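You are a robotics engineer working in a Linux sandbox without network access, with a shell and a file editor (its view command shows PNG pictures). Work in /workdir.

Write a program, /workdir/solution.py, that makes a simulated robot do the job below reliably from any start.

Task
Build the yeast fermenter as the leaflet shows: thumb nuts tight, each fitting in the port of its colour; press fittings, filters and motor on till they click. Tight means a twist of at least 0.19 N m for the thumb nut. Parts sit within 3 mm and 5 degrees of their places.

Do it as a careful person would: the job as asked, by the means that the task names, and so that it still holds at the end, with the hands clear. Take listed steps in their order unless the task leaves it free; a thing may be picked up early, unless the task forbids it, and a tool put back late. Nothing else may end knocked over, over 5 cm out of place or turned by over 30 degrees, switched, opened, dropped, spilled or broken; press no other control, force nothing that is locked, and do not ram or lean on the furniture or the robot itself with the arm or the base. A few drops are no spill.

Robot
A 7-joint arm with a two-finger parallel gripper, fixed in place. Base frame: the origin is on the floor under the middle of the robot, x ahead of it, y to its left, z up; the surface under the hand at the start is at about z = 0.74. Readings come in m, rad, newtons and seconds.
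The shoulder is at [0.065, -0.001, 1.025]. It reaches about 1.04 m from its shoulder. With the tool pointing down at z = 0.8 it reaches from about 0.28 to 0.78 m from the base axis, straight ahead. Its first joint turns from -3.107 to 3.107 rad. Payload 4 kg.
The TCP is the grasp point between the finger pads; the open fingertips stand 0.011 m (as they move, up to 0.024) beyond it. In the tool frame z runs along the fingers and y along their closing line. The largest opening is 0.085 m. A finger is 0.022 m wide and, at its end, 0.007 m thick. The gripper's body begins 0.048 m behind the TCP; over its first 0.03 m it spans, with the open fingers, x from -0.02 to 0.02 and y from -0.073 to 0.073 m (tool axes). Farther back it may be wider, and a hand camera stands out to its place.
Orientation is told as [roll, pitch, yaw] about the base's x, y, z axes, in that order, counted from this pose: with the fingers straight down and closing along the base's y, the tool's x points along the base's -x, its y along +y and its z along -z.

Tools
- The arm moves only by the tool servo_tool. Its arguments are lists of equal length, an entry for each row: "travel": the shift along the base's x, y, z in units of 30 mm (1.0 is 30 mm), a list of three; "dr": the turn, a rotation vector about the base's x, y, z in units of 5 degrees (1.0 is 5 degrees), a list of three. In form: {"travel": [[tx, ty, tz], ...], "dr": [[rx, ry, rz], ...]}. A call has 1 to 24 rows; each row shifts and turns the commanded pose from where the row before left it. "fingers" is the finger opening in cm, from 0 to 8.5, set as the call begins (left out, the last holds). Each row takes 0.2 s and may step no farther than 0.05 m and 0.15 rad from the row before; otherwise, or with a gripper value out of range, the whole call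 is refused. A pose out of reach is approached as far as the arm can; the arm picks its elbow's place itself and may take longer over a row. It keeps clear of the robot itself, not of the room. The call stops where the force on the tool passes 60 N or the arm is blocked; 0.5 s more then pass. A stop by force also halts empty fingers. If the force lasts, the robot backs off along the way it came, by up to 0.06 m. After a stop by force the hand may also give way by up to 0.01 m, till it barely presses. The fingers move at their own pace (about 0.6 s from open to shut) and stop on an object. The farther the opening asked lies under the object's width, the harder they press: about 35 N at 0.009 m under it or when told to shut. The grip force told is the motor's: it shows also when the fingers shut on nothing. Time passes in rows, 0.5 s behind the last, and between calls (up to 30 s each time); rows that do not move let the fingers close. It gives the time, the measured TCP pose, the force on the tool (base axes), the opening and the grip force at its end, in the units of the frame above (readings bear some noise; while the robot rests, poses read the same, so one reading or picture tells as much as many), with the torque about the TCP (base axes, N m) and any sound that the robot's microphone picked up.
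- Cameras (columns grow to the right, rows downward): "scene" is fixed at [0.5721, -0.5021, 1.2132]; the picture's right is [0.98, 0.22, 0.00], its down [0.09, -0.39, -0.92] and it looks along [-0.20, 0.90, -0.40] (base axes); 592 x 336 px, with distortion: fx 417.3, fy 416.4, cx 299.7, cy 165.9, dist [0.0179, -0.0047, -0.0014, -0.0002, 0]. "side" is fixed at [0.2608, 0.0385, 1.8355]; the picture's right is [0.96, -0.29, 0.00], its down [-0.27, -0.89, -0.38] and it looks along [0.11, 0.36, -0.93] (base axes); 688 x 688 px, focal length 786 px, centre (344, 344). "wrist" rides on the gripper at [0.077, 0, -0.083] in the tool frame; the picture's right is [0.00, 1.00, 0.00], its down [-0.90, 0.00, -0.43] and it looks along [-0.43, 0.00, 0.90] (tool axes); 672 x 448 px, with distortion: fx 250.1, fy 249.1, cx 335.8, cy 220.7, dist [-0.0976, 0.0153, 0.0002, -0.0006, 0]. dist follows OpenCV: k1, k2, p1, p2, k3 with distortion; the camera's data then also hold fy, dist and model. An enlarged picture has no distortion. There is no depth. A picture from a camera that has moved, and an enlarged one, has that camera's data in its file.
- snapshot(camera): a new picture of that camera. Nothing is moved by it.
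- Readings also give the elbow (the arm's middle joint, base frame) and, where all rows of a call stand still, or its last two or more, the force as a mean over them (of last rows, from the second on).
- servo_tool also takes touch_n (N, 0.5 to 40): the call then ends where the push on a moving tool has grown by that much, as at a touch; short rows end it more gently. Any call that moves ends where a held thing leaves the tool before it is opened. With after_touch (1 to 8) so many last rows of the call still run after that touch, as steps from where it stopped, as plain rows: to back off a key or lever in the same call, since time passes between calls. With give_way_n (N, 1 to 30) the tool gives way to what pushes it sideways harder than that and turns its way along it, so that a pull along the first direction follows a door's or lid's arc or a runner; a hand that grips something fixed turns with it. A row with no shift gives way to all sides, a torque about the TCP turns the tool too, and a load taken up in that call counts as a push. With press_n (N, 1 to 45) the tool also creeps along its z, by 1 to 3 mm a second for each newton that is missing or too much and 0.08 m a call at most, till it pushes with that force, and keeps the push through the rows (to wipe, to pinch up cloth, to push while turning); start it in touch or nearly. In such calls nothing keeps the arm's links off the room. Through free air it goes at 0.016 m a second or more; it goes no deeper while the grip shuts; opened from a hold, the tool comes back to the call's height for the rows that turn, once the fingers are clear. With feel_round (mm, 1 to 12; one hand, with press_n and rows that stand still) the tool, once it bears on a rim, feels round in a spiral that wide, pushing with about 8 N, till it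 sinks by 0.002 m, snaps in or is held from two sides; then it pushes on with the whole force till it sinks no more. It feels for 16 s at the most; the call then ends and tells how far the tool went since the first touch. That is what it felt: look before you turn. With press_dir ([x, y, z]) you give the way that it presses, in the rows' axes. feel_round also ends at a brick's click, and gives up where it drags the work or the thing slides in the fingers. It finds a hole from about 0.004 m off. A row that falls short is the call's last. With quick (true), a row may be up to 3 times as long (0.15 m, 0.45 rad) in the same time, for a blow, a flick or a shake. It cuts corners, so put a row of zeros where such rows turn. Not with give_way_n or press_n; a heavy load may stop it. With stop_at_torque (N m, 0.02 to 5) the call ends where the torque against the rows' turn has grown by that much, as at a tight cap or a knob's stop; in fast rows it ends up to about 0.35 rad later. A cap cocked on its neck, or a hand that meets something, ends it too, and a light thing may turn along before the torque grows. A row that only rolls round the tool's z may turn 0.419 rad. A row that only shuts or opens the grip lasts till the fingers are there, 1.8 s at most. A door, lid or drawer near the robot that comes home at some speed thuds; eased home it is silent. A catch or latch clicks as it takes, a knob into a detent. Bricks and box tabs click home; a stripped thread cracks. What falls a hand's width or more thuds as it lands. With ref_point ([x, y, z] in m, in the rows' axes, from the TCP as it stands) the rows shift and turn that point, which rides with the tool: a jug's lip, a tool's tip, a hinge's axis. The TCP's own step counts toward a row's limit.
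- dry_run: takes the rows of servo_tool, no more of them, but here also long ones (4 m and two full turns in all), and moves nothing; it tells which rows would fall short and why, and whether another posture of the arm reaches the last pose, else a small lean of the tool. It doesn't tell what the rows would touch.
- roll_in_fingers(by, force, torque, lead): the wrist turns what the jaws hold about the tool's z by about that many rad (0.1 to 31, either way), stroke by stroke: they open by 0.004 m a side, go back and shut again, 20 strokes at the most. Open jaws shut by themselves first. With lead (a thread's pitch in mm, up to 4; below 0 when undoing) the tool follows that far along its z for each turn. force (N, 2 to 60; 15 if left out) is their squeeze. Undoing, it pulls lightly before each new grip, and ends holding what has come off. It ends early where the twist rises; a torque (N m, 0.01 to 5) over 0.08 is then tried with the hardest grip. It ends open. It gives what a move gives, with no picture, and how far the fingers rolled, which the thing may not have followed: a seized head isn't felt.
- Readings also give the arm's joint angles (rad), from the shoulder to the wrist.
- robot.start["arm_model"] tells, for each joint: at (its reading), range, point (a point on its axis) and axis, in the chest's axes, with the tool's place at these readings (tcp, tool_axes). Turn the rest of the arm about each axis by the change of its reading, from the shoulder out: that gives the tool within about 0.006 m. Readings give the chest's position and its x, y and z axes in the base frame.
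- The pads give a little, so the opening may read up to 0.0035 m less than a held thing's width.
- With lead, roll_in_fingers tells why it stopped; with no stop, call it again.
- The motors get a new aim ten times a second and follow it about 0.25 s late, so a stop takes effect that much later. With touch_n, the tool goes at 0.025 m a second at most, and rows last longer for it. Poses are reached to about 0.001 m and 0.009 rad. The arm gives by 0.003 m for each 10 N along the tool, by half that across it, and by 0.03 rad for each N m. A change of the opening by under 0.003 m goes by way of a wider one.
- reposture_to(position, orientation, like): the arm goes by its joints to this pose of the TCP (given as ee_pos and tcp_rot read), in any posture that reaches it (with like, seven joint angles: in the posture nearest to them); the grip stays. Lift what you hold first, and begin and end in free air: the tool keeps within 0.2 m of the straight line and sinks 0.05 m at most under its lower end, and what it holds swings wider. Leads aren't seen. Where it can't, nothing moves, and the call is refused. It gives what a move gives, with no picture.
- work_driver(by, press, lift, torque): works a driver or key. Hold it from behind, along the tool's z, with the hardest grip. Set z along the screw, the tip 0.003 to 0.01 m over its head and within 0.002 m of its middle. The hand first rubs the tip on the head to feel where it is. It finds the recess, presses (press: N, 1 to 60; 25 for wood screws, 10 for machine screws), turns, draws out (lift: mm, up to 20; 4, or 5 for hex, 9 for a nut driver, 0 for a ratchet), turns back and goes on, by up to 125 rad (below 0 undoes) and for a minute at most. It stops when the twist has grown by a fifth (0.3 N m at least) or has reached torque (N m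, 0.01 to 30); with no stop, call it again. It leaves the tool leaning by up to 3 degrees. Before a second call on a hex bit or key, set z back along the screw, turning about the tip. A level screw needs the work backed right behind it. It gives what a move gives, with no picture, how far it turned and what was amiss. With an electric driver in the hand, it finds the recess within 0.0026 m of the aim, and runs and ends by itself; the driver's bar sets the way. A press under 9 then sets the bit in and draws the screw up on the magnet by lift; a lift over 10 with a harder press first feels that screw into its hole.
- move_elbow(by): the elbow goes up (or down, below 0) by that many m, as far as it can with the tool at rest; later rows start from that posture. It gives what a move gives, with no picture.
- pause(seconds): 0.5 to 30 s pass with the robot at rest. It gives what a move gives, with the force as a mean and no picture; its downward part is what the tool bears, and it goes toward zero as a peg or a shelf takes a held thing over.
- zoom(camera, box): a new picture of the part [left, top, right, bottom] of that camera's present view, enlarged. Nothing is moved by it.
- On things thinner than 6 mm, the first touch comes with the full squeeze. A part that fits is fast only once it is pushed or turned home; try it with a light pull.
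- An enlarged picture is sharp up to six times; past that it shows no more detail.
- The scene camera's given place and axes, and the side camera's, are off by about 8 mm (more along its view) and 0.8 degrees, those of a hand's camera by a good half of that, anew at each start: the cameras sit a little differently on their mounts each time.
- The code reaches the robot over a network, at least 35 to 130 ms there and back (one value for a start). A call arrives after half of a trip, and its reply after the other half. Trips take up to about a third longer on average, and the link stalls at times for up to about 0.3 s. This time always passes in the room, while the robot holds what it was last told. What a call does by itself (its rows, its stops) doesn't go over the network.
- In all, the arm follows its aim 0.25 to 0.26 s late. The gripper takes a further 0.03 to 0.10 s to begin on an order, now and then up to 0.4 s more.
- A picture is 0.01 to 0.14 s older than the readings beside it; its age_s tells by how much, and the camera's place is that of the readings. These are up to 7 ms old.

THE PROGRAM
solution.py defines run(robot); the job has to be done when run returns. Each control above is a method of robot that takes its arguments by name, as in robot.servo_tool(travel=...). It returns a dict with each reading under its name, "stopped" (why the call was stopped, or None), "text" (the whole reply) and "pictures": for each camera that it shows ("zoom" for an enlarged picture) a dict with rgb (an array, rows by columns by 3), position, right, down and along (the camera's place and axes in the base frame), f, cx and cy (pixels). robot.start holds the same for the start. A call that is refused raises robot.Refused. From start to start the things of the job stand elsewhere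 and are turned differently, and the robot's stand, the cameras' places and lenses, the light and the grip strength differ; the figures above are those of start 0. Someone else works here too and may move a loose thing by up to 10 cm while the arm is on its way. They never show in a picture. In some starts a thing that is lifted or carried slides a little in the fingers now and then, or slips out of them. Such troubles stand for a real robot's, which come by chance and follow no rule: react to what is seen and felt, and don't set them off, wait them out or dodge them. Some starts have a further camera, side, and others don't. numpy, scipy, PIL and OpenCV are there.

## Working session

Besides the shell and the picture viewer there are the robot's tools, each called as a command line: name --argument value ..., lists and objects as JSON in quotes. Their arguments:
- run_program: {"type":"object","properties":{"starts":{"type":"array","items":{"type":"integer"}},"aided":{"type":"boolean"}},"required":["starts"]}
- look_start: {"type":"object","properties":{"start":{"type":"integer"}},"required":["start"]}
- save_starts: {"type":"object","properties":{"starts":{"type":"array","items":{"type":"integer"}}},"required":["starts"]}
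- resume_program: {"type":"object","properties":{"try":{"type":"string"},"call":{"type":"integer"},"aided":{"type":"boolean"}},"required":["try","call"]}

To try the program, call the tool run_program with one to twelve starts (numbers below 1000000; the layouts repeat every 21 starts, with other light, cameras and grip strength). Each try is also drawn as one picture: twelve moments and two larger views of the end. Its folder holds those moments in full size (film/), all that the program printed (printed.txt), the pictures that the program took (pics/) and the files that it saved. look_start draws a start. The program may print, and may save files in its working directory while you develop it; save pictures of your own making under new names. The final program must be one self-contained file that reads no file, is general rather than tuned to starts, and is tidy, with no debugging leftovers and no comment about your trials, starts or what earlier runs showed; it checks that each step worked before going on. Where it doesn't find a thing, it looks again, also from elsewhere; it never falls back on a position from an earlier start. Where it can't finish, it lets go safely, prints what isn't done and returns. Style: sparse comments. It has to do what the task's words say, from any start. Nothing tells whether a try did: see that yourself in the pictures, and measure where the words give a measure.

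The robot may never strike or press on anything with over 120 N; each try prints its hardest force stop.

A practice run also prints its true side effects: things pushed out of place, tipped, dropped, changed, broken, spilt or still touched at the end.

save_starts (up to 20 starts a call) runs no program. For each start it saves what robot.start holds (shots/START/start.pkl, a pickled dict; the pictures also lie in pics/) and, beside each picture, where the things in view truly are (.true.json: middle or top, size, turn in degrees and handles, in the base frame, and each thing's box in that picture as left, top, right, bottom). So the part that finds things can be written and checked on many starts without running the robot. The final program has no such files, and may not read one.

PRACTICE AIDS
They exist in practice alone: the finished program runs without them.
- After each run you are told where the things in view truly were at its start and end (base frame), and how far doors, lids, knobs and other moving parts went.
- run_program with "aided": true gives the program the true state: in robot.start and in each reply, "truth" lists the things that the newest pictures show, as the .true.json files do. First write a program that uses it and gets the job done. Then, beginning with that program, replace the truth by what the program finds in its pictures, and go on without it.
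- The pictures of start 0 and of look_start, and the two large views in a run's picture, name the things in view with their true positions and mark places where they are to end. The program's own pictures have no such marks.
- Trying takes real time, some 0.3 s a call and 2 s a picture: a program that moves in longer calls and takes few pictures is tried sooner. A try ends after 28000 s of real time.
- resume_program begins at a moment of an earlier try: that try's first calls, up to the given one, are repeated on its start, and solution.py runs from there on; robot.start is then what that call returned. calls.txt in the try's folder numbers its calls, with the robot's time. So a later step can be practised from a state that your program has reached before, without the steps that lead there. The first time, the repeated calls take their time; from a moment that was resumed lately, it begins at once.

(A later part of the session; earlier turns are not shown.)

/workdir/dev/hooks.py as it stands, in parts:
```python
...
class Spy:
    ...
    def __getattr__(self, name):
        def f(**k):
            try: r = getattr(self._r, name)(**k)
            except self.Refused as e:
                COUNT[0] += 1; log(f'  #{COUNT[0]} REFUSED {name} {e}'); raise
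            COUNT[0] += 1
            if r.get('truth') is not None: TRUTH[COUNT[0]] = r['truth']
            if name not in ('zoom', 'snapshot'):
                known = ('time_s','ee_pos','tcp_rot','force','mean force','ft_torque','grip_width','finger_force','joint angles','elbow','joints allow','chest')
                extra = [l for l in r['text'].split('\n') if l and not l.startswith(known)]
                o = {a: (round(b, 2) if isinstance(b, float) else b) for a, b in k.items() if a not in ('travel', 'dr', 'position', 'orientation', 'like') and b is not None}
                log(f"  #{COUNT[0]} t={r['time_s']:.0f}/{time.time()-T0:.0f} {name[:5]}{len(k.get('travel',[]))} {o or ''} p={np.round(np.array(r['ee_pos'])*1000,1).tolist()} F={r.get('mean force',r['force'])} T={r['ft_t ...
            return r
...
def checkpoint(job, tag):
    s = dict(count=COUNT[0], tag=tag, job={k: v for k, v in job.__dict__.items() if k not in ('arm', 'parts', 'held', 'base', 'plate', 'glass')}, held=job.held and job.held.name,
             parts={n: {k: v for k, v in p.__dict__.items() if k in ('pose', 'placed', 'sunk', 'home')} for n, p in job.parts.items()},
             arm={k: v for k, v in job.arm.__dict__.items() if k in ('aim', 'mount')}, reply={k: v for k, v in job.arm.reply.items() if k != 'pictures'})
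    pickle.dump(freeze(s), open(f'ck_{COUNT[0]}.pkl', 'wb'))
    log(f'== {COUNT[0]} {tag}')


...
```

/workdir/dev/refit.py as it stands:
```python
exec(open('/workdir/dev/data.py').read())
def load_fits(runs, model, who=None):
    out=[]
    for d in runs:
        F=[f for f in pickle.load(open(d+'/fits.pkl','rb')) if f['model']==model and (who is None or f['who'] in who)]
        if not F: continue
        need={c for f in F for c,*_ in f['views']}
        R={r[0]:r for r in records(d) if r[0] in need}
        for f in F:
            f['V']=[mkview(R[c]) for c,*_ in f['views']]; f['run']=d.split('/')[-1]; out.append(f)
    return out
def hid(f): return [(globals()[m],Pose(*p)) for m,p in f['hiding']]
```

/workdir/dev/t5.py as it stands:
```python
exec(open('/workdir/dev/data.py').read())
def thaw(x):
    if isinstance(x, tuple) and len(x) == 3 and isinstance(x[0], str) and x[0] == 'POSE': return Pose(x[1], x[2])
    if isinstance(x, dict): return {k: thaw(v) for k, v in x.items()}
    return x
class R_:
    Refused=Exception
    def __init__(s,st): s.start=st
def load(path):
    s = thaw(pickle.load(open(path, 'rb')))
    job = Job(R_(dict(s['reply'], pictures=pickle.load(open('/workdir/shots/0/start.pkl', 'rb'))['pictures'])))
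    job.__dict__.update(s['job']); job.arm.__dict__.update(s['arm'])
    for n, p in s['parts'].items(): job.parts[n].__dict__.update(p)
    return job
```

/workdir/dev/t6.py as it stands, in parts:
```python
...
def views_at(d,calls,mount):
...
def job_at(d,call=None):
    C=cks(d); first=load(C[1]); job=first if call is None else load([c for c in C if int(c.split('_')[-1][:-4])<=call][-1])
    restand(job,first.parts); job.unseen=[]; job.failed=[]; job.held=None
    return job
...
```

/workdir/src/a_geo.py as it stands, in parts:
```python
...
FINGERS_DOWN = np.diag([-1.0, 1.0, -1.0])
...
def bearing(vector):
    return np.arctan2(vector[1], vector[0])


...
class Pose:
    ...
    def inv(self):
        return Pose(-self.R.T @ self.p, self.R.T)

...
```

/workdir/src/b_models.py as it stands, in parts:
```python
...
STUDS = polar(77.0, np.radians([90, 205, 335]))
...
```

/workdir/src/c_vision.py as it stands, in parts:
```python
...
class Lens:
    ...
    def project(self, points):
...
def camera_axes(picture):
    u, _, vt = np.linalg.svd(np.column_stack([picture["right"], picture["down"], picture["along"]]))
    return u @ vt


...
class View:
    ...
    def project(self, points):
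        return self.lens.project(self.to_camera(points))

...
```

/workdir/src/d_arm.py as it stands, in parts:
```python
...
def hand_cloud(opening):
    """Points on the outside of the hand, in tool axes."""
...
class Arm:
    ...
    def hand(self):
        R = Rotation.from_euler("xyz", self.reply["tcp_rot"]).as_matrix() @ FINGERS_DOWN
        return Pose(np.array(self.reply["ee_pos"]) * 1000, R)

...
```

View /workdir/runs/023_start104/insp_332.jpg

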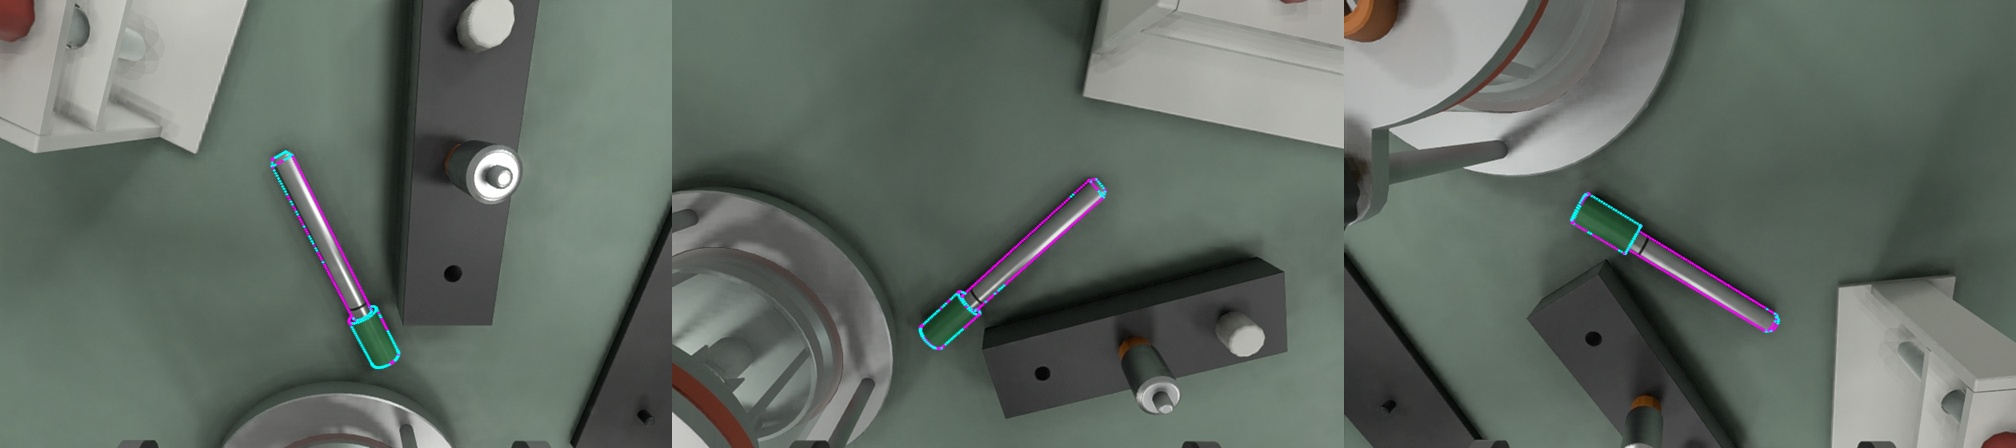

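```bash
cd /workdir && for s in 100 101 102 103 104 105 106 107 108 109 110 111; do echo -n "$s: "; grep -E "^ screw" runs/023_start$s/log.txt | awk '{printf "%s%s=%.1f ", $2,$3,$4}'; echo; done; grep -E "roll_" runs/023_start110/log.txt | cut -c1-420 | tail -8; cat dev/t4.py dev/drops.py | head -80
```

```text
100: nut3=0.0 nut2=0.0 nut1=0.0 nut1=11.2 nut2=8.5 nut3=9.4 nut1=0.2 nut2=0.2 
101: nut3=0.0 nut2=0.0 nut1=0.0 nut1=11.3 nut2=7.6 nut3=9.8 nut1=0.2 nut2=0.4 
102: nut3=0.0 nut2=0.0 nut1=0.0 nut1=11.2 nut2=8.2 nut3=9.0 nut1=0.2 nut2=1.0 
103: nut3=0.0 nut2=0.0 nut1=0.0 nut1=11.0 nut2=8.0 nut3=9.0 nut1=0.3 nut2=0.8 
104: nut3=0.0 nut2=0.0 nut1=0.0 nut1=10.8 nut2=8.7 nut3=9.1 nut1=0.2 nut2=0.6 
105: nut3=0.0 nut2=0.0 nut1=0.0 nut1=10.8 nut2=9.0 nut3=9.5 nut1=0.2 nut2=0.4 
106: nut3=0.0 nut2=0.0 nut1=0.0 nut1=11.2 nut2=8.4 nut3=9.4 nut1=0.2 nut2=0.8 
107: nut3=0.0 nut2=0.0 nut1=0.0 nut1=10.8 nut2=9.4 nut3=9.2 nut1=0.2 nut2=0.2 
108: nut3=0.0 nut2=0.0 nut1=0.0 nut1=11.0 nut2=9.0 nut3=9.5 nut1=0.5 nut2=0.3 
109: nut3=0.0 nut2=0.0 nut1=0.0 nut1=10.5 nut2=8.5 nut3=9.4 nut1=0.2 nut2=0.2 
110: nut3=0.0 nut2=0.0 nut1=0.0 nut1=10.7 nut2=9.1 nut3=10.2 nut1=4.6 nut2=0.2 nut3=1.0 
111: nut3=0.0 nut2=0.0 nut1=0.0 nut1=11.3 nut2=8.7 nut3=9.4 nut1=0.3 nut2=0.4 
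  #303 t=898/2104 roll_0 {'by': 11.77, 'force': 15, 'torque': 0.26, 'lead': 1.0} p=[576.8, -89.9, 923.6] F=[0.21, -0.02, -0.22] T=[-0.05, -0.02, 0.0] w=37.2/0 j3,7=0.7,-2.3  ['fingers rolled: 11.764', 'strokes: 5']
  #310 t=966/2411 roll_0 {'by': 15.0, 'force': 15, 'torque': 0.26, 'lead': 1.0} p=[577.0, -90.0, 919.8] F=[-0.19, 0.04, -0.08] T=[-0.02, 0.05, 0.03] w=38.0/0 j3,7=0.2,-0.5 the twist at the wrist rose to the torque asked for ['fingers rolled: 10.734', 'strokes: 6', 'stopped: the twist at the wrist rose to the torque asked for']
  #316 t=1021/2612 roll_0 {'by': 15.0, 'force': 15, 'torque': 0.26, 'lead': 1.0} p=[467.7, -19.8, 919.1] F=[-0.12, -0.11, -0.02] T=[0.0, 0.0, 0.02] w=38.9/0 j3,7=1.0,-1.7 it turns too hard, or the strokes slip, at about 0.20 N m ['fingers rolled: 8.168', 'strokes: 5', 'stopped: it turns too hard, or the strokes slip, at about 0.20 N m']
  #317 t=1037/2673 roll_0 {'by': 6.83, 'force': 15, 'torque': 0.26, 'lead': 1.0} p=[467.7, -19.8, 919.2] F=[0.04, 0.05, -0.1] T=[0.0, -0.02, 0.01] w=39.3/0 j3,7=1.0,-1.8 the twist at the wrist rose to the torque asked for ['fingers rolled: 0.96', 'strokes: 2', 'stopped: the twist at the wrist rose to the torque asked for']
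  #323 t=1101/2840 roll_0 {'by': 15.0, 'force': 15, 'torque': 0.26, 'lead': 1.0} p=[467.9, -159.6, 921.9] F=[0.15, 0.15, -0.04] T=[0.0, -0.03, -0.04] w=37.2/0 j3,7=1.0,-2.0 the twist at the wrist rose to the torque asked for ['fingers rolled: 10.193', 'strokes: 6', 'stopped: the twist at the wrist rose to the torque asked for']
  #330 t=1158/2948 roll_0 {'by': 15.0, 'force': 15, 'torque': 0.26, 'lead': 1.0} p=[577.1, -91.1, 922.0] F=[0.03, 0.33, 0.01] T=[0.02, 0.02, 0.01] w=37.7/0 j3,7=0.6,-1.1 the twist at the wrist rose to the torque asked for ['fingers rolled: 4.625', 'strokes: 6', 'stopped: the twist at the wrist rose to the torque asked for']
  #336 t=1180/2991 roll_0 {'by': 15.0, 'force': 15, 'torque': 0.26, 'lead': 1.0} p=[467.3, -20.0, 920.9] F=[0.11, -0.08, -0.06] T=[0.01, 0.0, 0.03] w=37.2/0 j3,7=0.2,-0.1 the twist at the wrist rose to the torque asked for ['fingers rolled: 0.035', 'strokes: 2', 'stopped: the twist at the wrist rose to the torque asked for']
  #342 t=1203/3034 roll_0 {'by': 15.0, 'force': 15, 'torque': 0.26, 'lead': 1.0} p=[467.6, -159.8, 921.7] F=[-0.07, -0.25, 0.13] T=[0.0, -0.01, -0.02] w=38.2/0 j3,7=0.2,0.4 the twist at the wrist rose to the torque asked for ['fingers rolled: 0.96', 'strokes: 2', 'stopped: the twist at the wrist rose to the torque asked for']
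# offline smoke test of planning code
exec(open('/workdir/dev/drops.py').read())
b,first,after,tr=scene(4)
b.__class__=Job; b.middle=b.base.pose.p+polar(20,bearing(b.base.pose.p-SHOULDER)); b.first_map=None; b.chart(first)
homes={n:(p.pose,p.sunk) for n,p in b.parts.items()}
for n,p in b.parts.items():
    if n=='base': continue
    t=time.time(); g=b.plan_grip(p); print(n,f'tilt={180-np.degrees(g.lean):.0f} depth={p.depth_in(g):.0f} tipz={g([0,0,fingertips(p.width)])[2]-p.pose.p[2]:.1f}/{p.floor} {time.time()-t:.1f}s',end='; ')
print()
for n,lean in (('shaft',92),('nut 1',180),('nut 1',90),('nut 1',52),('plug',180),('red probe',88),('spacer',90),('orange filter',139),('cage',90),('motor',90)):
    p=b.parts[n]; out=[]
    for az in (0,90,180,270):
        p.rest(p.model.resting(np.array([260.,560,BENCH]) if n=='cage' else np.array([470.,-90,BENCH]),turn(np.radians(az))@spin([0,np.radians(lean),0]))); chain=[]
        for _ in range(4):
            try: g=b.plan_grip(p)
            except Trouble: chain.append('X'); break
            p.pose=min(p.alike(),key=lambda q:q.R[:,2]@g.R[:,2]); b.held,b.in_hand=p,g.inv()@p.pose; sl=180-np.degrees(b.in_hand.lean); chain.append(f'{sl:.0f}')
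            if sl<47: break
            t=time.time(); h=b.choose([(b.hand_for(q),c) for q,c in b.resting_poses(p)],p.opening,lift=20)
            if h is None: chain.append('noplace'); break
            p.rest(p.evened(h@b.in_hand)); chain.append(f'L{np.degrees(p.pose.lean):.0f}({time.time()-t:.0f}s)'); b.held=None
        b.held=None; out.append('>'.join(chain))
    print(n,lean,out); p.rest(*homes[n])
exec(open('/workdir/dev/refit.py').read())
def thaw(x):
    if isinstance(x, tuple) and len(x) == 3 and isinstance(x[0], str) and x[0] == 'POSE': return Pose(x[1], x[2])
    if isinstance(x, dict): return {k: thaw(v) for k, v in x.items()}
    return x
def scene(s):
    d=f'/workdir/runs/019_start{s}'; R=records(d)
    cks=sorted(glob.glob(d+'/ck_*.pkl'),key=lambda f:int(f.split('_')[-1][:-4])); ck=thaw(pickle.load(open(cks[0],'rb')))
    m=ck['arm']['mount']; first=[r for r in R if r[0]<=ck['count']][-25:-9]
    T=pickle.load(open(d+'/truths.pkl','rb')); tr={}
    for r in R[-16:]:
        for t in T.get(r[0],[]): tr[tuple(np.round(t['centre'],2))]=t
    b=Bench.__new__(Bench); b.parts=kit(); b.base,b.glass,b.plate=(b.parts[n] for n in ('base','glass','head plate')); b.held=None
    for n,p in ck['parts'].items(): b.parts[n].__dict__.update(p)
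    b.stands=ck['job']['stands']; b.gains=ck['job']['gains']
    class A: mount=m
    b.arm=A
    return b,[mkview(r,m) for r in first],[mkview(r,m) for r in R[-16:]],list(tr.values())
def mosaic(ch,z=BENCH+5):
    return np.clip(ch.layer(z,lambda f:f,3).transpose(1,2,0)[::-1,:,::-1]*1.5,0,255).astype(np.uint8)
```

```bash
cd /workdir && sed -n '/== .* tightening/,/== .* measuring/p' runs/023_start100/log.txt | cut -c1-260 | grep -B12 -A8 TROUBLE | head -50
```

```text
(no output)
```

```bash
cd /workdir && grep -B9 -A14 "TROUBLE the fingers do not" runs/023_start100/log.txt | cut -c1-300; sed -n '/== .* tightening/,/== .* measuring/p' runs/023_start110/log.txt | grep -E "fit@|roll_" | cut -c1-200 | tail -14
```

```text
  fit@183 measure NUT 0.63 at=[540.52 235.09 740.  ] d=[ 0.55 -0.55  0.  ] r=[0. 0. 0.] err=[0.52 0.09 0.5 ] ttilt=0
   merit 1.40
 choose nut 1 roll=-1.0 tilt=0 room=16.0 reach=190
  #184 t=343/627 servo4  p=[539.7, 235.3, 899.6] F=[-0.5, 0.1, -0.5] T=[-0.02, 0.0, -0.01] w=41.3/0 j3,7=0.4,-0.8  
  #185 t=345/633 servo9 {'fingers': 4.15} p=[540.5, 238.1, 804.4] F=[-10.14, -2.37, 34.52] T=[0.74, 0.87, 0.21] w=41.3/0 j3,7=0.3,-0.7  
  #186 t=348/637 servo10  p=[538.2, 235.5, 1119.9] F=[0.3, 0.2, -1.5] T=[-0.05, 0.04, -0.02] w=41.3/0 j3,7=0.4,-0.8  
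  #187 t=351/640 repos0  p=[490.8, 211.9, 1139.9] F=[0.5, -0.3, 0.4] T=[0.0, -0.02, 0.01] w=41.3/0 j3,7=0.0,0.0  
 unwind None
  #188 t=355/647 servo16 {'fingers': 4.15} p=[540.9, 237.8, 804.3] F=[-7.67, -3.05, 32.21] T=[0.7, 0.95, 0.2] w=41.3/0 j3,7=0.2,-0.8  
TROUBLE the fingers do not get round the nut 1
  #189 t=356/652 servo4 {'fingers': 4.15} p=[540.9, 237.8, 804.3] F=[-7.99, -2.59, 32.75] T=[0.66, 0.97, 0.17] w=41.3/0 j3,7=0.2,-0.8  
  #190 t=358/655 servo3  p=[540.6, 233.6, 835.9] F=[0.6, -0.1, -0.4] T=[0.0, 0.01, -0.03] w=41.3/0 j3,7=0.2,-0.9  
 recover nut 1 False
 choose nut 1 roll=-1.5 tilt=0 room=16.0 reach=190
  #191 t=359/657 servo3  p=[538.7, 232.1, 902.8] F=[0.3, 0.5, -0.2] T=[0.02, -0.04, 0.0] w=41.3/0 j3,7=0.2,-0.9  
  #192 t=362/659 servo12 {'fingers': 4.15} p=[540.0, 236.1, 808.8] F=[0.12, -0.01, -0.51] T=[0.02, -0.01, 0.01] w=41.3/0 j3,7=0.3,-1.3  
  fit@193 measure NUT 0.65 at=[540.44 235.15 740.  ] d=[-0.08  0.05  0.  ] r=[0. 0. 0.] err=[0.44 0.15 0.5 ] ttilt=0
   merit 1.44
 choose nut 1 roll=-1.5 tilt=0 room=16.0 reach=190
  #194 t=364/663 servo4  p=[540.2, 235.7, 902.3] F=[1.0, 0.5, 0.5] T=[0.0, 0.02, 0.01] w=41.3/0 j3,7=0.3,-1.3  
  #195 t=366/665 servo7 {'fingers': 4.15} p=[540.7, 235.0, 782.3] F=[0.28, 0.23, -0.32] T=[-0.02, 0.0, 0.03] w=41.3/0 j3,7=0.3,-1.3  
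  #196 t=369/667 servo12 {'touch_n': 8} p=[540.5, 236.0, 767.2] F=[-1.1, 0.2, -0.6] T=[0.03, 0.0, -0.01] w=41.3/0 j3,7=0.3,-1.3  
  #197 t=370/669 servo1 {'fingers': 0.0} p=[540.3, 235.9, 766.5] F=[0.04, 0.47, 0.09] T=[0.0, -0.03, 0.01] w=26.1/40 j3,7=0.3,-1.3  
  #198 t=371/670 servo1  p=[539.5, 235.8, 781.5] F=[0.2, 0.0, -1.2] T=[0.01, 0.0, 0.01] w=26.1/40 j3,7=0.3,-1.3  
  fit@306 measure NUT 0.68 at=[577.08 -90.39 894.47] d=[ 0.06 -0.27 -0.07] r=[0. 0. 0.] err=[ 0.08 -0.39 -0.03] ttilt=0
  #310 t=966/2411 roll_0 {'by': 15.0, 'force': 15, 'torque': 0.26, 'lead': 1.0} p=[577.0, -90.0, 919.8] F=[-0.19, 0.04, -0.08] T=[-0.02, 0.05, 0.03] w=38.0/0 j3,7=0.2,-0.5 the twist at the wrist rose 
  fit@313 measure NUT 0.70 at=[577.23 -90.07 892.21] d=[ 0.2   0.06 -1.29] r=[0. 0. 0.] err=[ 0.23 -0.07 -0.29] ttilt=0
  #316 t=1021/2612 roll_0 {'by': 15.0, 'force': 15, 'torque': 0.26, 'lead': 1.0} p=[467.7, -19.8, 919.1] F=[-0.12, -0.11, -0.02] T=[0.0, 0.0, 0.02] w=38.9/0 j3,7=1.0,-1.7 it turns too hard, or the str
  #317 t=1037/2673 roll_0 {'by': 6.83, 'force': 15, 'torque': 0.26, 'lead': 1.0} p=[467.7, -19.8, 919.2] F=[0.04, 0.05, -0.1] T=[0.0, -0.02, 0.01] w=39.3/0 j3,7=1.0,-1.8 the twist at the wrist rose to
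  fit@320 measure NUT 0.68 at=[467.87 -20.18 892.55] d=[ 0.22 -0.11 -0.95] r=[0. 0. 0.] err=[-0.13 -0.18  0.05] ttilt=0
  #323 t=1101/2840 roll_0 {'by': 15.0, 'force': 15, 'torque': 0.26, 'lead': 1.0} p=[467.9, -159.6, 921.9] F=[0.15, 0.15, -0.04] T=[0.0, -0.03, -0.04] w=37.2/0 j3,7=1.0,-2.0 the twist at the wrist rose
  fit@326 measure NUT 0.71 at=[ 467.15 -159.78  893.02] d=[-0.17 -0.13 -0.48] r=[0. 0. 0.] err=[0.15 0.22 0.52] ttilt=0
  #330 t=1158/2948 roll_0 {'by': 15.0, 'force': 15, 'torque': 0.26, 'lead': 1.0} p=[577.1, -91.1, 922.0] F=[0.03, 0.33, 0.01] T=[0.02, 0.02, 0.01] w=37.7/0 j3,7=0.6,-1.1 the twist at the wrist rose to
  fit@333 measure NUT 0.70 at=[577.21 -90.11 892.57] d=[ 0.19  0.01 -0.93] r=[0. 0. 0.] err=[ 0.21 -0.11  0.07] ttilt=0
  #336 t=1180/2991 roll_0 {'by': 15.0, 'force': 15, 'torque': 0.26, 'lead': 1.0} p=[467.3, -20.0, 920.9] F=[0.11, -0.08, -0.06] T=[0.01, 0.0, 0.03] w=37.2/0 j3,7=0.2,-0.1 the twist at the wrist rose t
  fit@339 measure NUT 0.67 at=[467.7  -19.92 892.79] d=[ 0.05  0.16 -0.71] r=[0. 0. 0.] err=[-0.3   0.08  0.29] ttilt=0
  #342 t=1203/3034 roll_0 {'by': 15.0, 'force': 15, 'torque': 0.26, 'lead': 1.0} p=[467.6, -159.8, 921.7] F=[-0.07, -0.25, 0.13] T=[0.0, -0.01, -0.02] w=38.2/0 j3,7=0.2,0.4 the twist at the wrist rose
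  fit@345 measure NUT 0.66 at=[ 467.33 -159.38  892.18] d=[ 0.01  0.27 -1.32] r=[0. 0. 0.] err=[-0.67  0.62 -0.32] ttilt=0
```

```bash
cd /workdir && cat > /tmp/a.py <<'E'
exec(open('/workdir/dev/t6.py').read())
d='/workdir/runs/023_start100'
job=job_at(d,183)
print('base',job.base.pose.p,np.degrees(job.base.pose.yaw),job.base.pose(STUDS))
for n,p in job.parts.items(): print(n,p.pose.p.round(),end='; ')
print()
for o in job.stands: print(np.round(o,1))
for v in views_at(d,[183,193],job.arm.mount):
    print(v.hand.p,v.hand.R.round(2))
V=views_at(d,[183,193],job.arm.mount)
cv2.imwrite('/tmp/v.png',np.hstack([v.rgb[...,::-1] for v in V]))
E
python3 /tmp/a.py; grep -n -B14 "fit@183" runs/023_start100/log.txt | cut -c1-220
```

```text
base [452.57 325.38 740.  ] -44.98276728788494 [[507.   379.84 740.  ]
 [380.21 351.69 740.  ]
 [478.93 253.03 740.  ]]
base [453. 325. 740.]; head plate [453. 325. 885.]; gasket [453. 326. 873.]; cage [452. 326. 770.]; glass [453. 326. 762.]; motor [766.  22. 740.]; yellow probe [741. 296. 762.]; green probe [699. 323. 762.]; red probe [657. 350. 762.]; sparger [782. 268. 752.]; orange filter [684. -79. 748.]; blue filter [640. -47. 748.]; lower impeller [453. 325. 804.]; upper impeller [453. 325. 846.]; plug [663.  76. 750.]; spacer [453. 325. 818.]; condenser [642. 127. 750.]; shaft [453. 325. 770.]; nut 1 [540. 236. 740.]; nut 2 [576. 386. 740.]; nut 3 [498. -59. 740.]; 
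[719.8 309.2  -0.6 110.9  16.5   0.  862. ]
[719.8 309.2  -0.6 110.9  37.    0.  745. ]
[642.4 126.9  -1.2  85.6  25.    0.  772. ]
[587.5  -8.   -0.6 150.2  34.    0.  747. ]
[555.1  15.9   0.    0.    0.    3.5 762. ]
[490.7  63.3   0.    0.    0.    3.5 762. ]
[603.4 -19.6   0.    0.    0.    3.5 762. ]
[684.3 -79.4   0.    0.    0.    3.5 762. ]
[639.8 -46.6   0.    0.    0.    3.5 762. ]
[472.3 633.   -0.8 199.8   0.   10.  777.8]
[485.  645.8  -0.8 199.8   0.   10.  815.6]
[497.6 658.7  -0.8 199.8   0.   10.  853.4]
[510.2 671.5  -0.8 199.8   0.   10.  891.2]
[522.8 684.4  -0.8 199.8   0.   10.  929. ]
[535.4 697.2  -0.8 199.8   0.   10.  966.8]
[ 548.   710.    -0.8  199.8    0.    10.  1004.6]
[ 560.6  722.9   -0.8  199.8    0.    10.  1030. ]
[ 573.3  735.7   -0.8  199.8    0.    10.  1030. ]
[539.9 233.1 809.2] [[ 0.87 -0.5  -0.  ]
 [-0.5  -0.87  0.01]
 [-0.01 -0.   -1.  ]]
[540.  236.1 808.8] [[ 0.5  -0.87 -0.  ]
 [-0.87 -0.5  -0.  ]
 [ 0.    0.   -1.  ]]
278-  fit@173 measure_held PLATE 0.79 at=[451.38 326.87 920.9 ] d=[-0.02  0.04  0.2 ] r=[ 0.07 -0.28  0.52] err=[-0.75  0.08  0.44] ttilt=0
279-  #174 t=325/582 servo3  p=[451.9, 327.8, 946.2] F=[0.3, 0.14, -4.01] T=[0.02, 0.02, -0.03] w=28.8/40 j3,7=-0.0,0.6  
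280-  #175 t=326/583 servo3  p=[452.1, 326.6, 945.3] F=[-0.02, 0.03, -3.51] T=[0.02, -0.03, 0.0] w=28.8/40 j3,7=-0.0,0.6  
281-  #176 t=327/585 servo3  p=[451.9, 325.8, 944.6] F=[-0.19, 0.07, -3.45] T=[0.0, 0.02, 0.03] w=28.8/40 j3,7=-0.0,0.6  
282-  #177 t=328/587 servo3  p=[453.2, 325.6, 944.3] F=[-0.04, 0.12, -3.52] T=[0.02, -0.03, -0.03] w=28.8/40 j3,7=-0.0,0.6  
283-  #178 t=331/594 servo12 {'touch_n': 10} p=[453.6, 325.8, 921.2] F=[-2.1, -0.7, 3.7] T=[-0.04, -0.24, -0.11] w=28.8/40 j3,7=-0.0,0.6  
284- insert -0.5 miss=[ 0.79 -0.06] lean=0.1
285-  #179 t=333/603 servo1 {'fingers': 3.9} p=[453.6, 325.8, 921.4] F=[-0.11, -0.28, -0.48] T=[0.03, 0.02, -0.01] w=39.4/0 j3,7=-0.0,0.6  
286-  #180 t=335/604 servo5  p=[452.9, 325.8, 965.3] F=[0.16, 0.01, 0.18] T=[0.02, -0.04, -0.01] w=39.4/0 j3,7=-0.0,0.6  
287-  fit@181 measure PLATE 0.83 at=[453.13 325.32 885.01] d=[ 0.56 -0.06  0.01] r=[ 0.   -0.    0.09] err=[0.11 0.32 0.61] ttilt=0
288-   merit 1.50
289-== 181 nut 1
290- choose nut 1 roll=-1.0 tilt=0 room=15.3 reach=190
291-  #182 t=341/617 servo23 {'fingers': 4.15} p=[539.9, 233.1, 809.2] F=[-1.1, 0.29, 3.95] T=[0.03, 0.12, -0.01] w=41.3/0 j3,7=0.3,-0.7  
292:  fit@183 measure NUT 0.63 at=[540.52 235.09 740.  ] d=[ 0.55 -0.55  0.  ] r=[0. 0. 0.] err=[0.52 0.09 0.5 ] ttilt=0
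```

```bash
cd /workdir && ls runs/023_start100/film runs/023_start100/pics | head -40; python3 - <<'E'
import cv2,numpy as np
a=cv2.imread('/workdir/runs/023_start100/fit_181_PLATE.jpg'); b=cv2.imread('/workdir/runs/023_start100/fit_183_NUT.jpg')
cv2.imwrite('/tmp/v.png',np.hstack([a,b]))
E
ls runs/023_start100/film/*
```

```text
runs/023_start100/film:
00_0s.png
01_37s.png
02_83s.png
03_124s.png
04_171s.png
05_225s.png
06_313s.png
07_390s.png
08_706s.png
09_1085s.png
10_1204s.png
11_1352s.png

runs/023_start100/pics:
000_scene.json
000_scene.png
000_side.json
000_side.png
000_wrist.json
000_wrist.png
004_zoom.json
004_zoom.png
005_zoom.json
005_zoom.png
008_zoom.json
008_zoom.png
009_zoom.json
009_zoom.png
011_zoom.json
011_zoom.png
012_zoom.json
012_zoom.png
015_zoom.json
015_zoom.png
016_zoom.json
016_zoom.png
018_zoom.json
018_zoom.png
019_zoom.json
runs/023_start100/film/00_0s.png
runs/023_start100/film/01_37s.png
runs/023_start100/film/02_83s.png
runs/023_start100/film/03_124s.png
runs/023_start100/film/04_171s.png
runs/023_start100/film/05_225s.png
runs/023_start100/film/06_313s.png
runs/023_start100/film/07_390s.png
runs/023_start100/film/08_706s.png
runs/023_start100/film/09_1085s.png
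runs/023_start100/film/10_1204s.png
runs/023_start100/film/11_1352s.png
```

View /tmp/v.png

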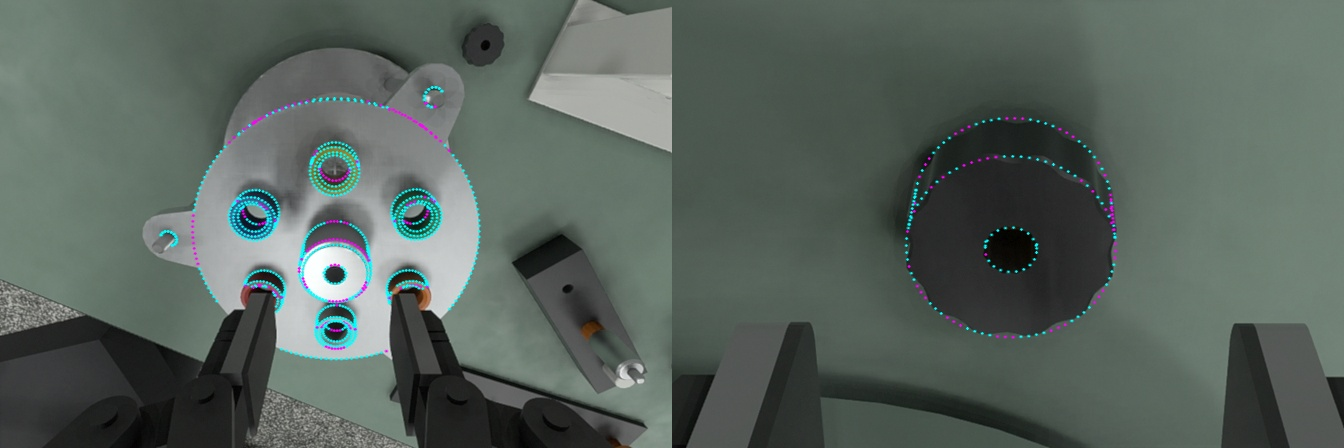

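```bash
cd /workdir && cat > /tmp/a.py <<'E'
exec(open('/workdir/dev/t6.py').read())
ims=[]
for s in (0,3,5,8,11,14):
    st=pickle.load(open(f'/workdir/shots/{s}/start.pkl','rb'))
    pic=st['pictures']['scene']
    R=Rotation.from_euler('xyz',st['tcp_rot']).as_matrix()@FINGERS_DOWN; hand=Pose(np.array(st['ee_pos'])*1000,R)
    cam=Pose(np.array(pic['position'])*1000,camera_axes(pic)); L=Lens(pic)
    uv=L.project(cam.inv()(hand(hand_cloud(85)))); c=L.project(cam.inv()(hand([0,0,-90.])))
    k=5; M=np.float32([[k,0,250-k*c[0]],[0,k,330-k*c[1]]])
    im=cv2.warpAffine((255*(pic['rgb'][...,::-1]/255.)**0.6).astype(np.uint8),M,(500,660),flags=cv2.INTER_CUBIC)
    for u in uv: cv2.circle(im,tuple(np.round(M@[*u,1]).astype(int)),1,(0,255,255),-1)
    d=hand.inv()(cam.p); cv2.putText(im,f'{s} az={np.degrees(bearing(d)):.0f}',(5,20),0,0.7,(0,0,255),2)
    ims.append(im)
cv2.imwrite('/tmp/v.png',np.vstack([np.hstack(ims[:3]),np.hstack(ims[3:])]))
E
python3 /tmp/a.py
```

```text
(no output)
```

View /tmp/v.png

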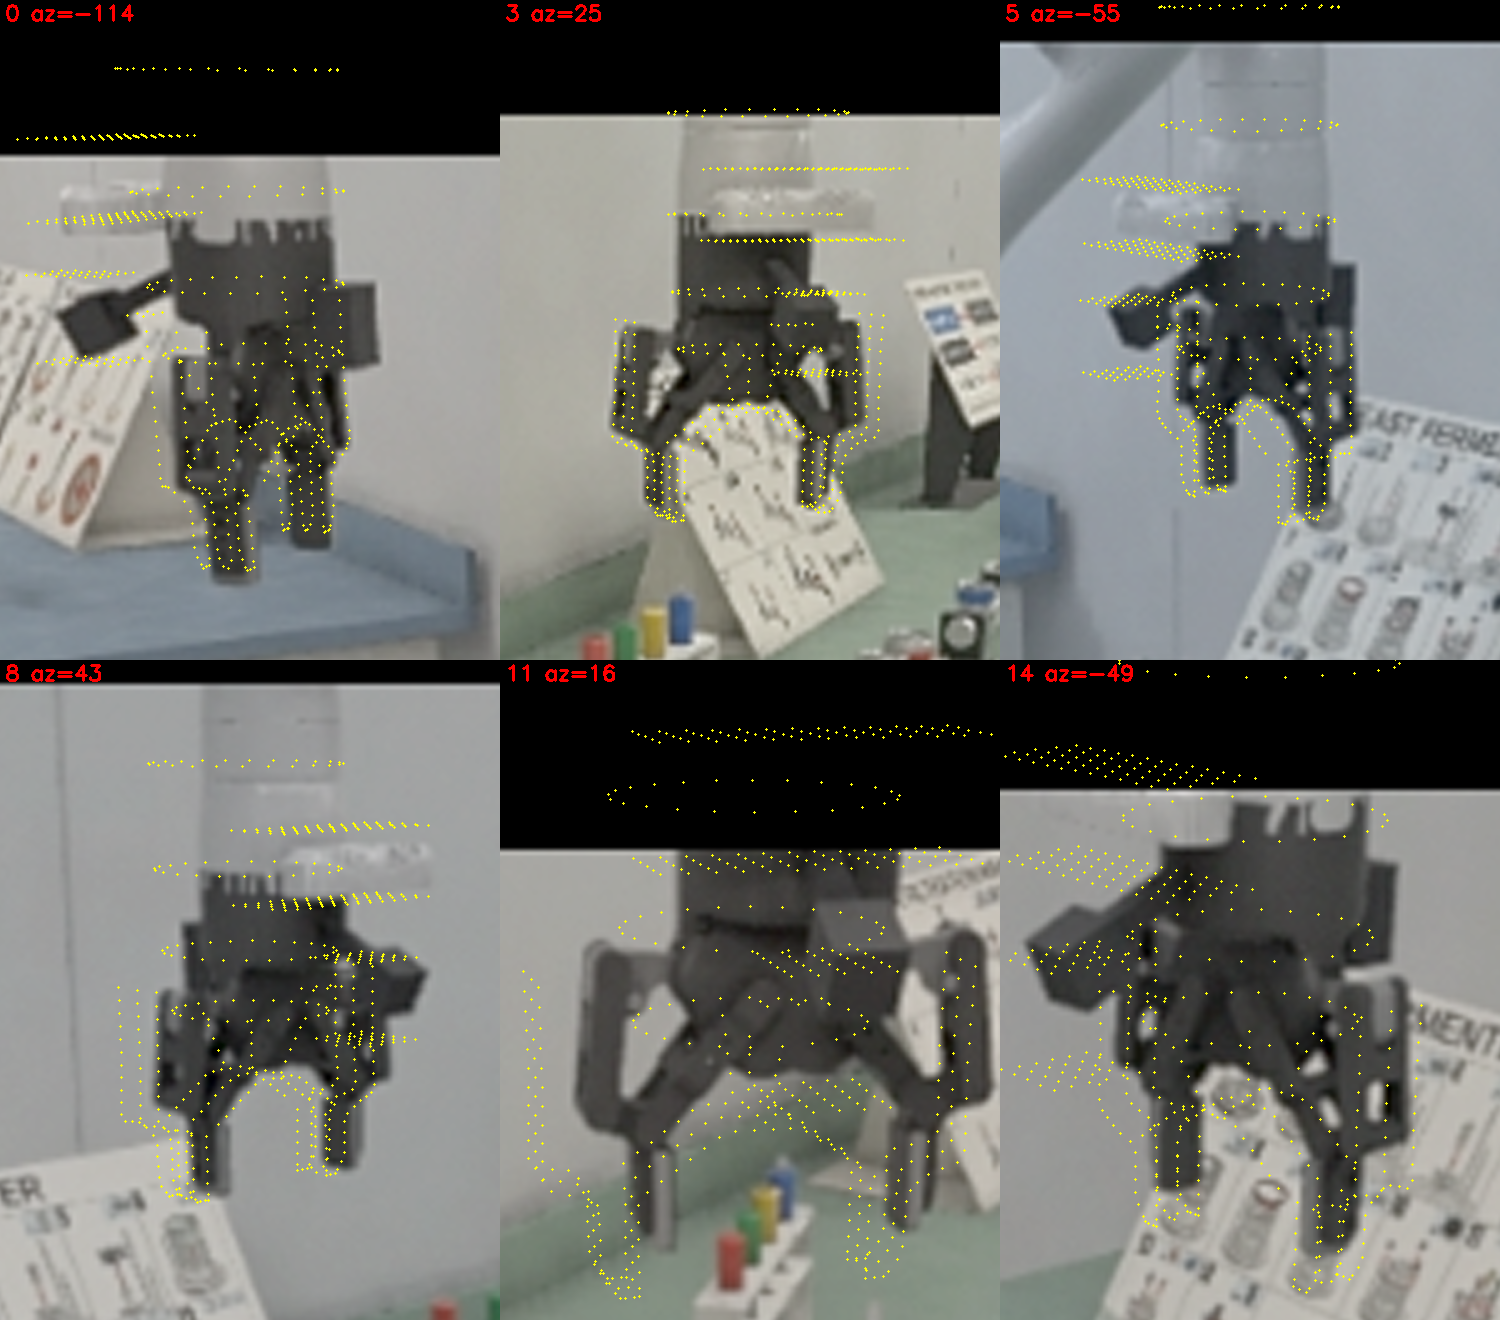

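```bash
cd /workdir && ls runs | sed 's/_start.*//' | uniq -c | tail -8; for r in 020 021 022; do echo == $r; grep -h -E "^(DROP|FAILED|GAVE|CRASH)|no way to reach|no place" runs/${r}_start*/log.txt | awk '{print $1,$2,$3,$4,$5,$6,$7,$8,$9}' | sed -E 's/DROP.*/DROP/' | sort | uniq -c | sort -rn | head -20; done
```

```text
      1 016
      1 017
      8 018
      4 019
      2 020
      1 021
     10 022
     12 023
== 020
      2 GAVE UP at tightening the nuts   
== 021
== 022
     39 DROP
      7 TROUBLE there is no way to reach the yellow
      7 TROUBLE there is no way to reach the spacer
      7 TROUBLE there is no way to reach the shaft
      7 TROUBLE there is no way to reach the red
      7 TROUBLE there is no way to reach the plug
      7 TROUBLE there is no way to reach the nut
      7 TROUBLE there is no way to reach the green
      4 TROUBLE there is no way to reach the glass
      4 FAILED upper impeller      
      3 FAILED sparger       
      3 FAILED spacer       
      3 FAILED shaft       
      3 FAILED nut 3      
      3 FAILED nut 2      
      3 FAILED lower impeller      
      3 FAILED green probe      
      3 CRASH at blue filter @ Pose((below.model.height - 10) *
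      2 GAVE UP at head plate    
      2 FAILED red probe      
```

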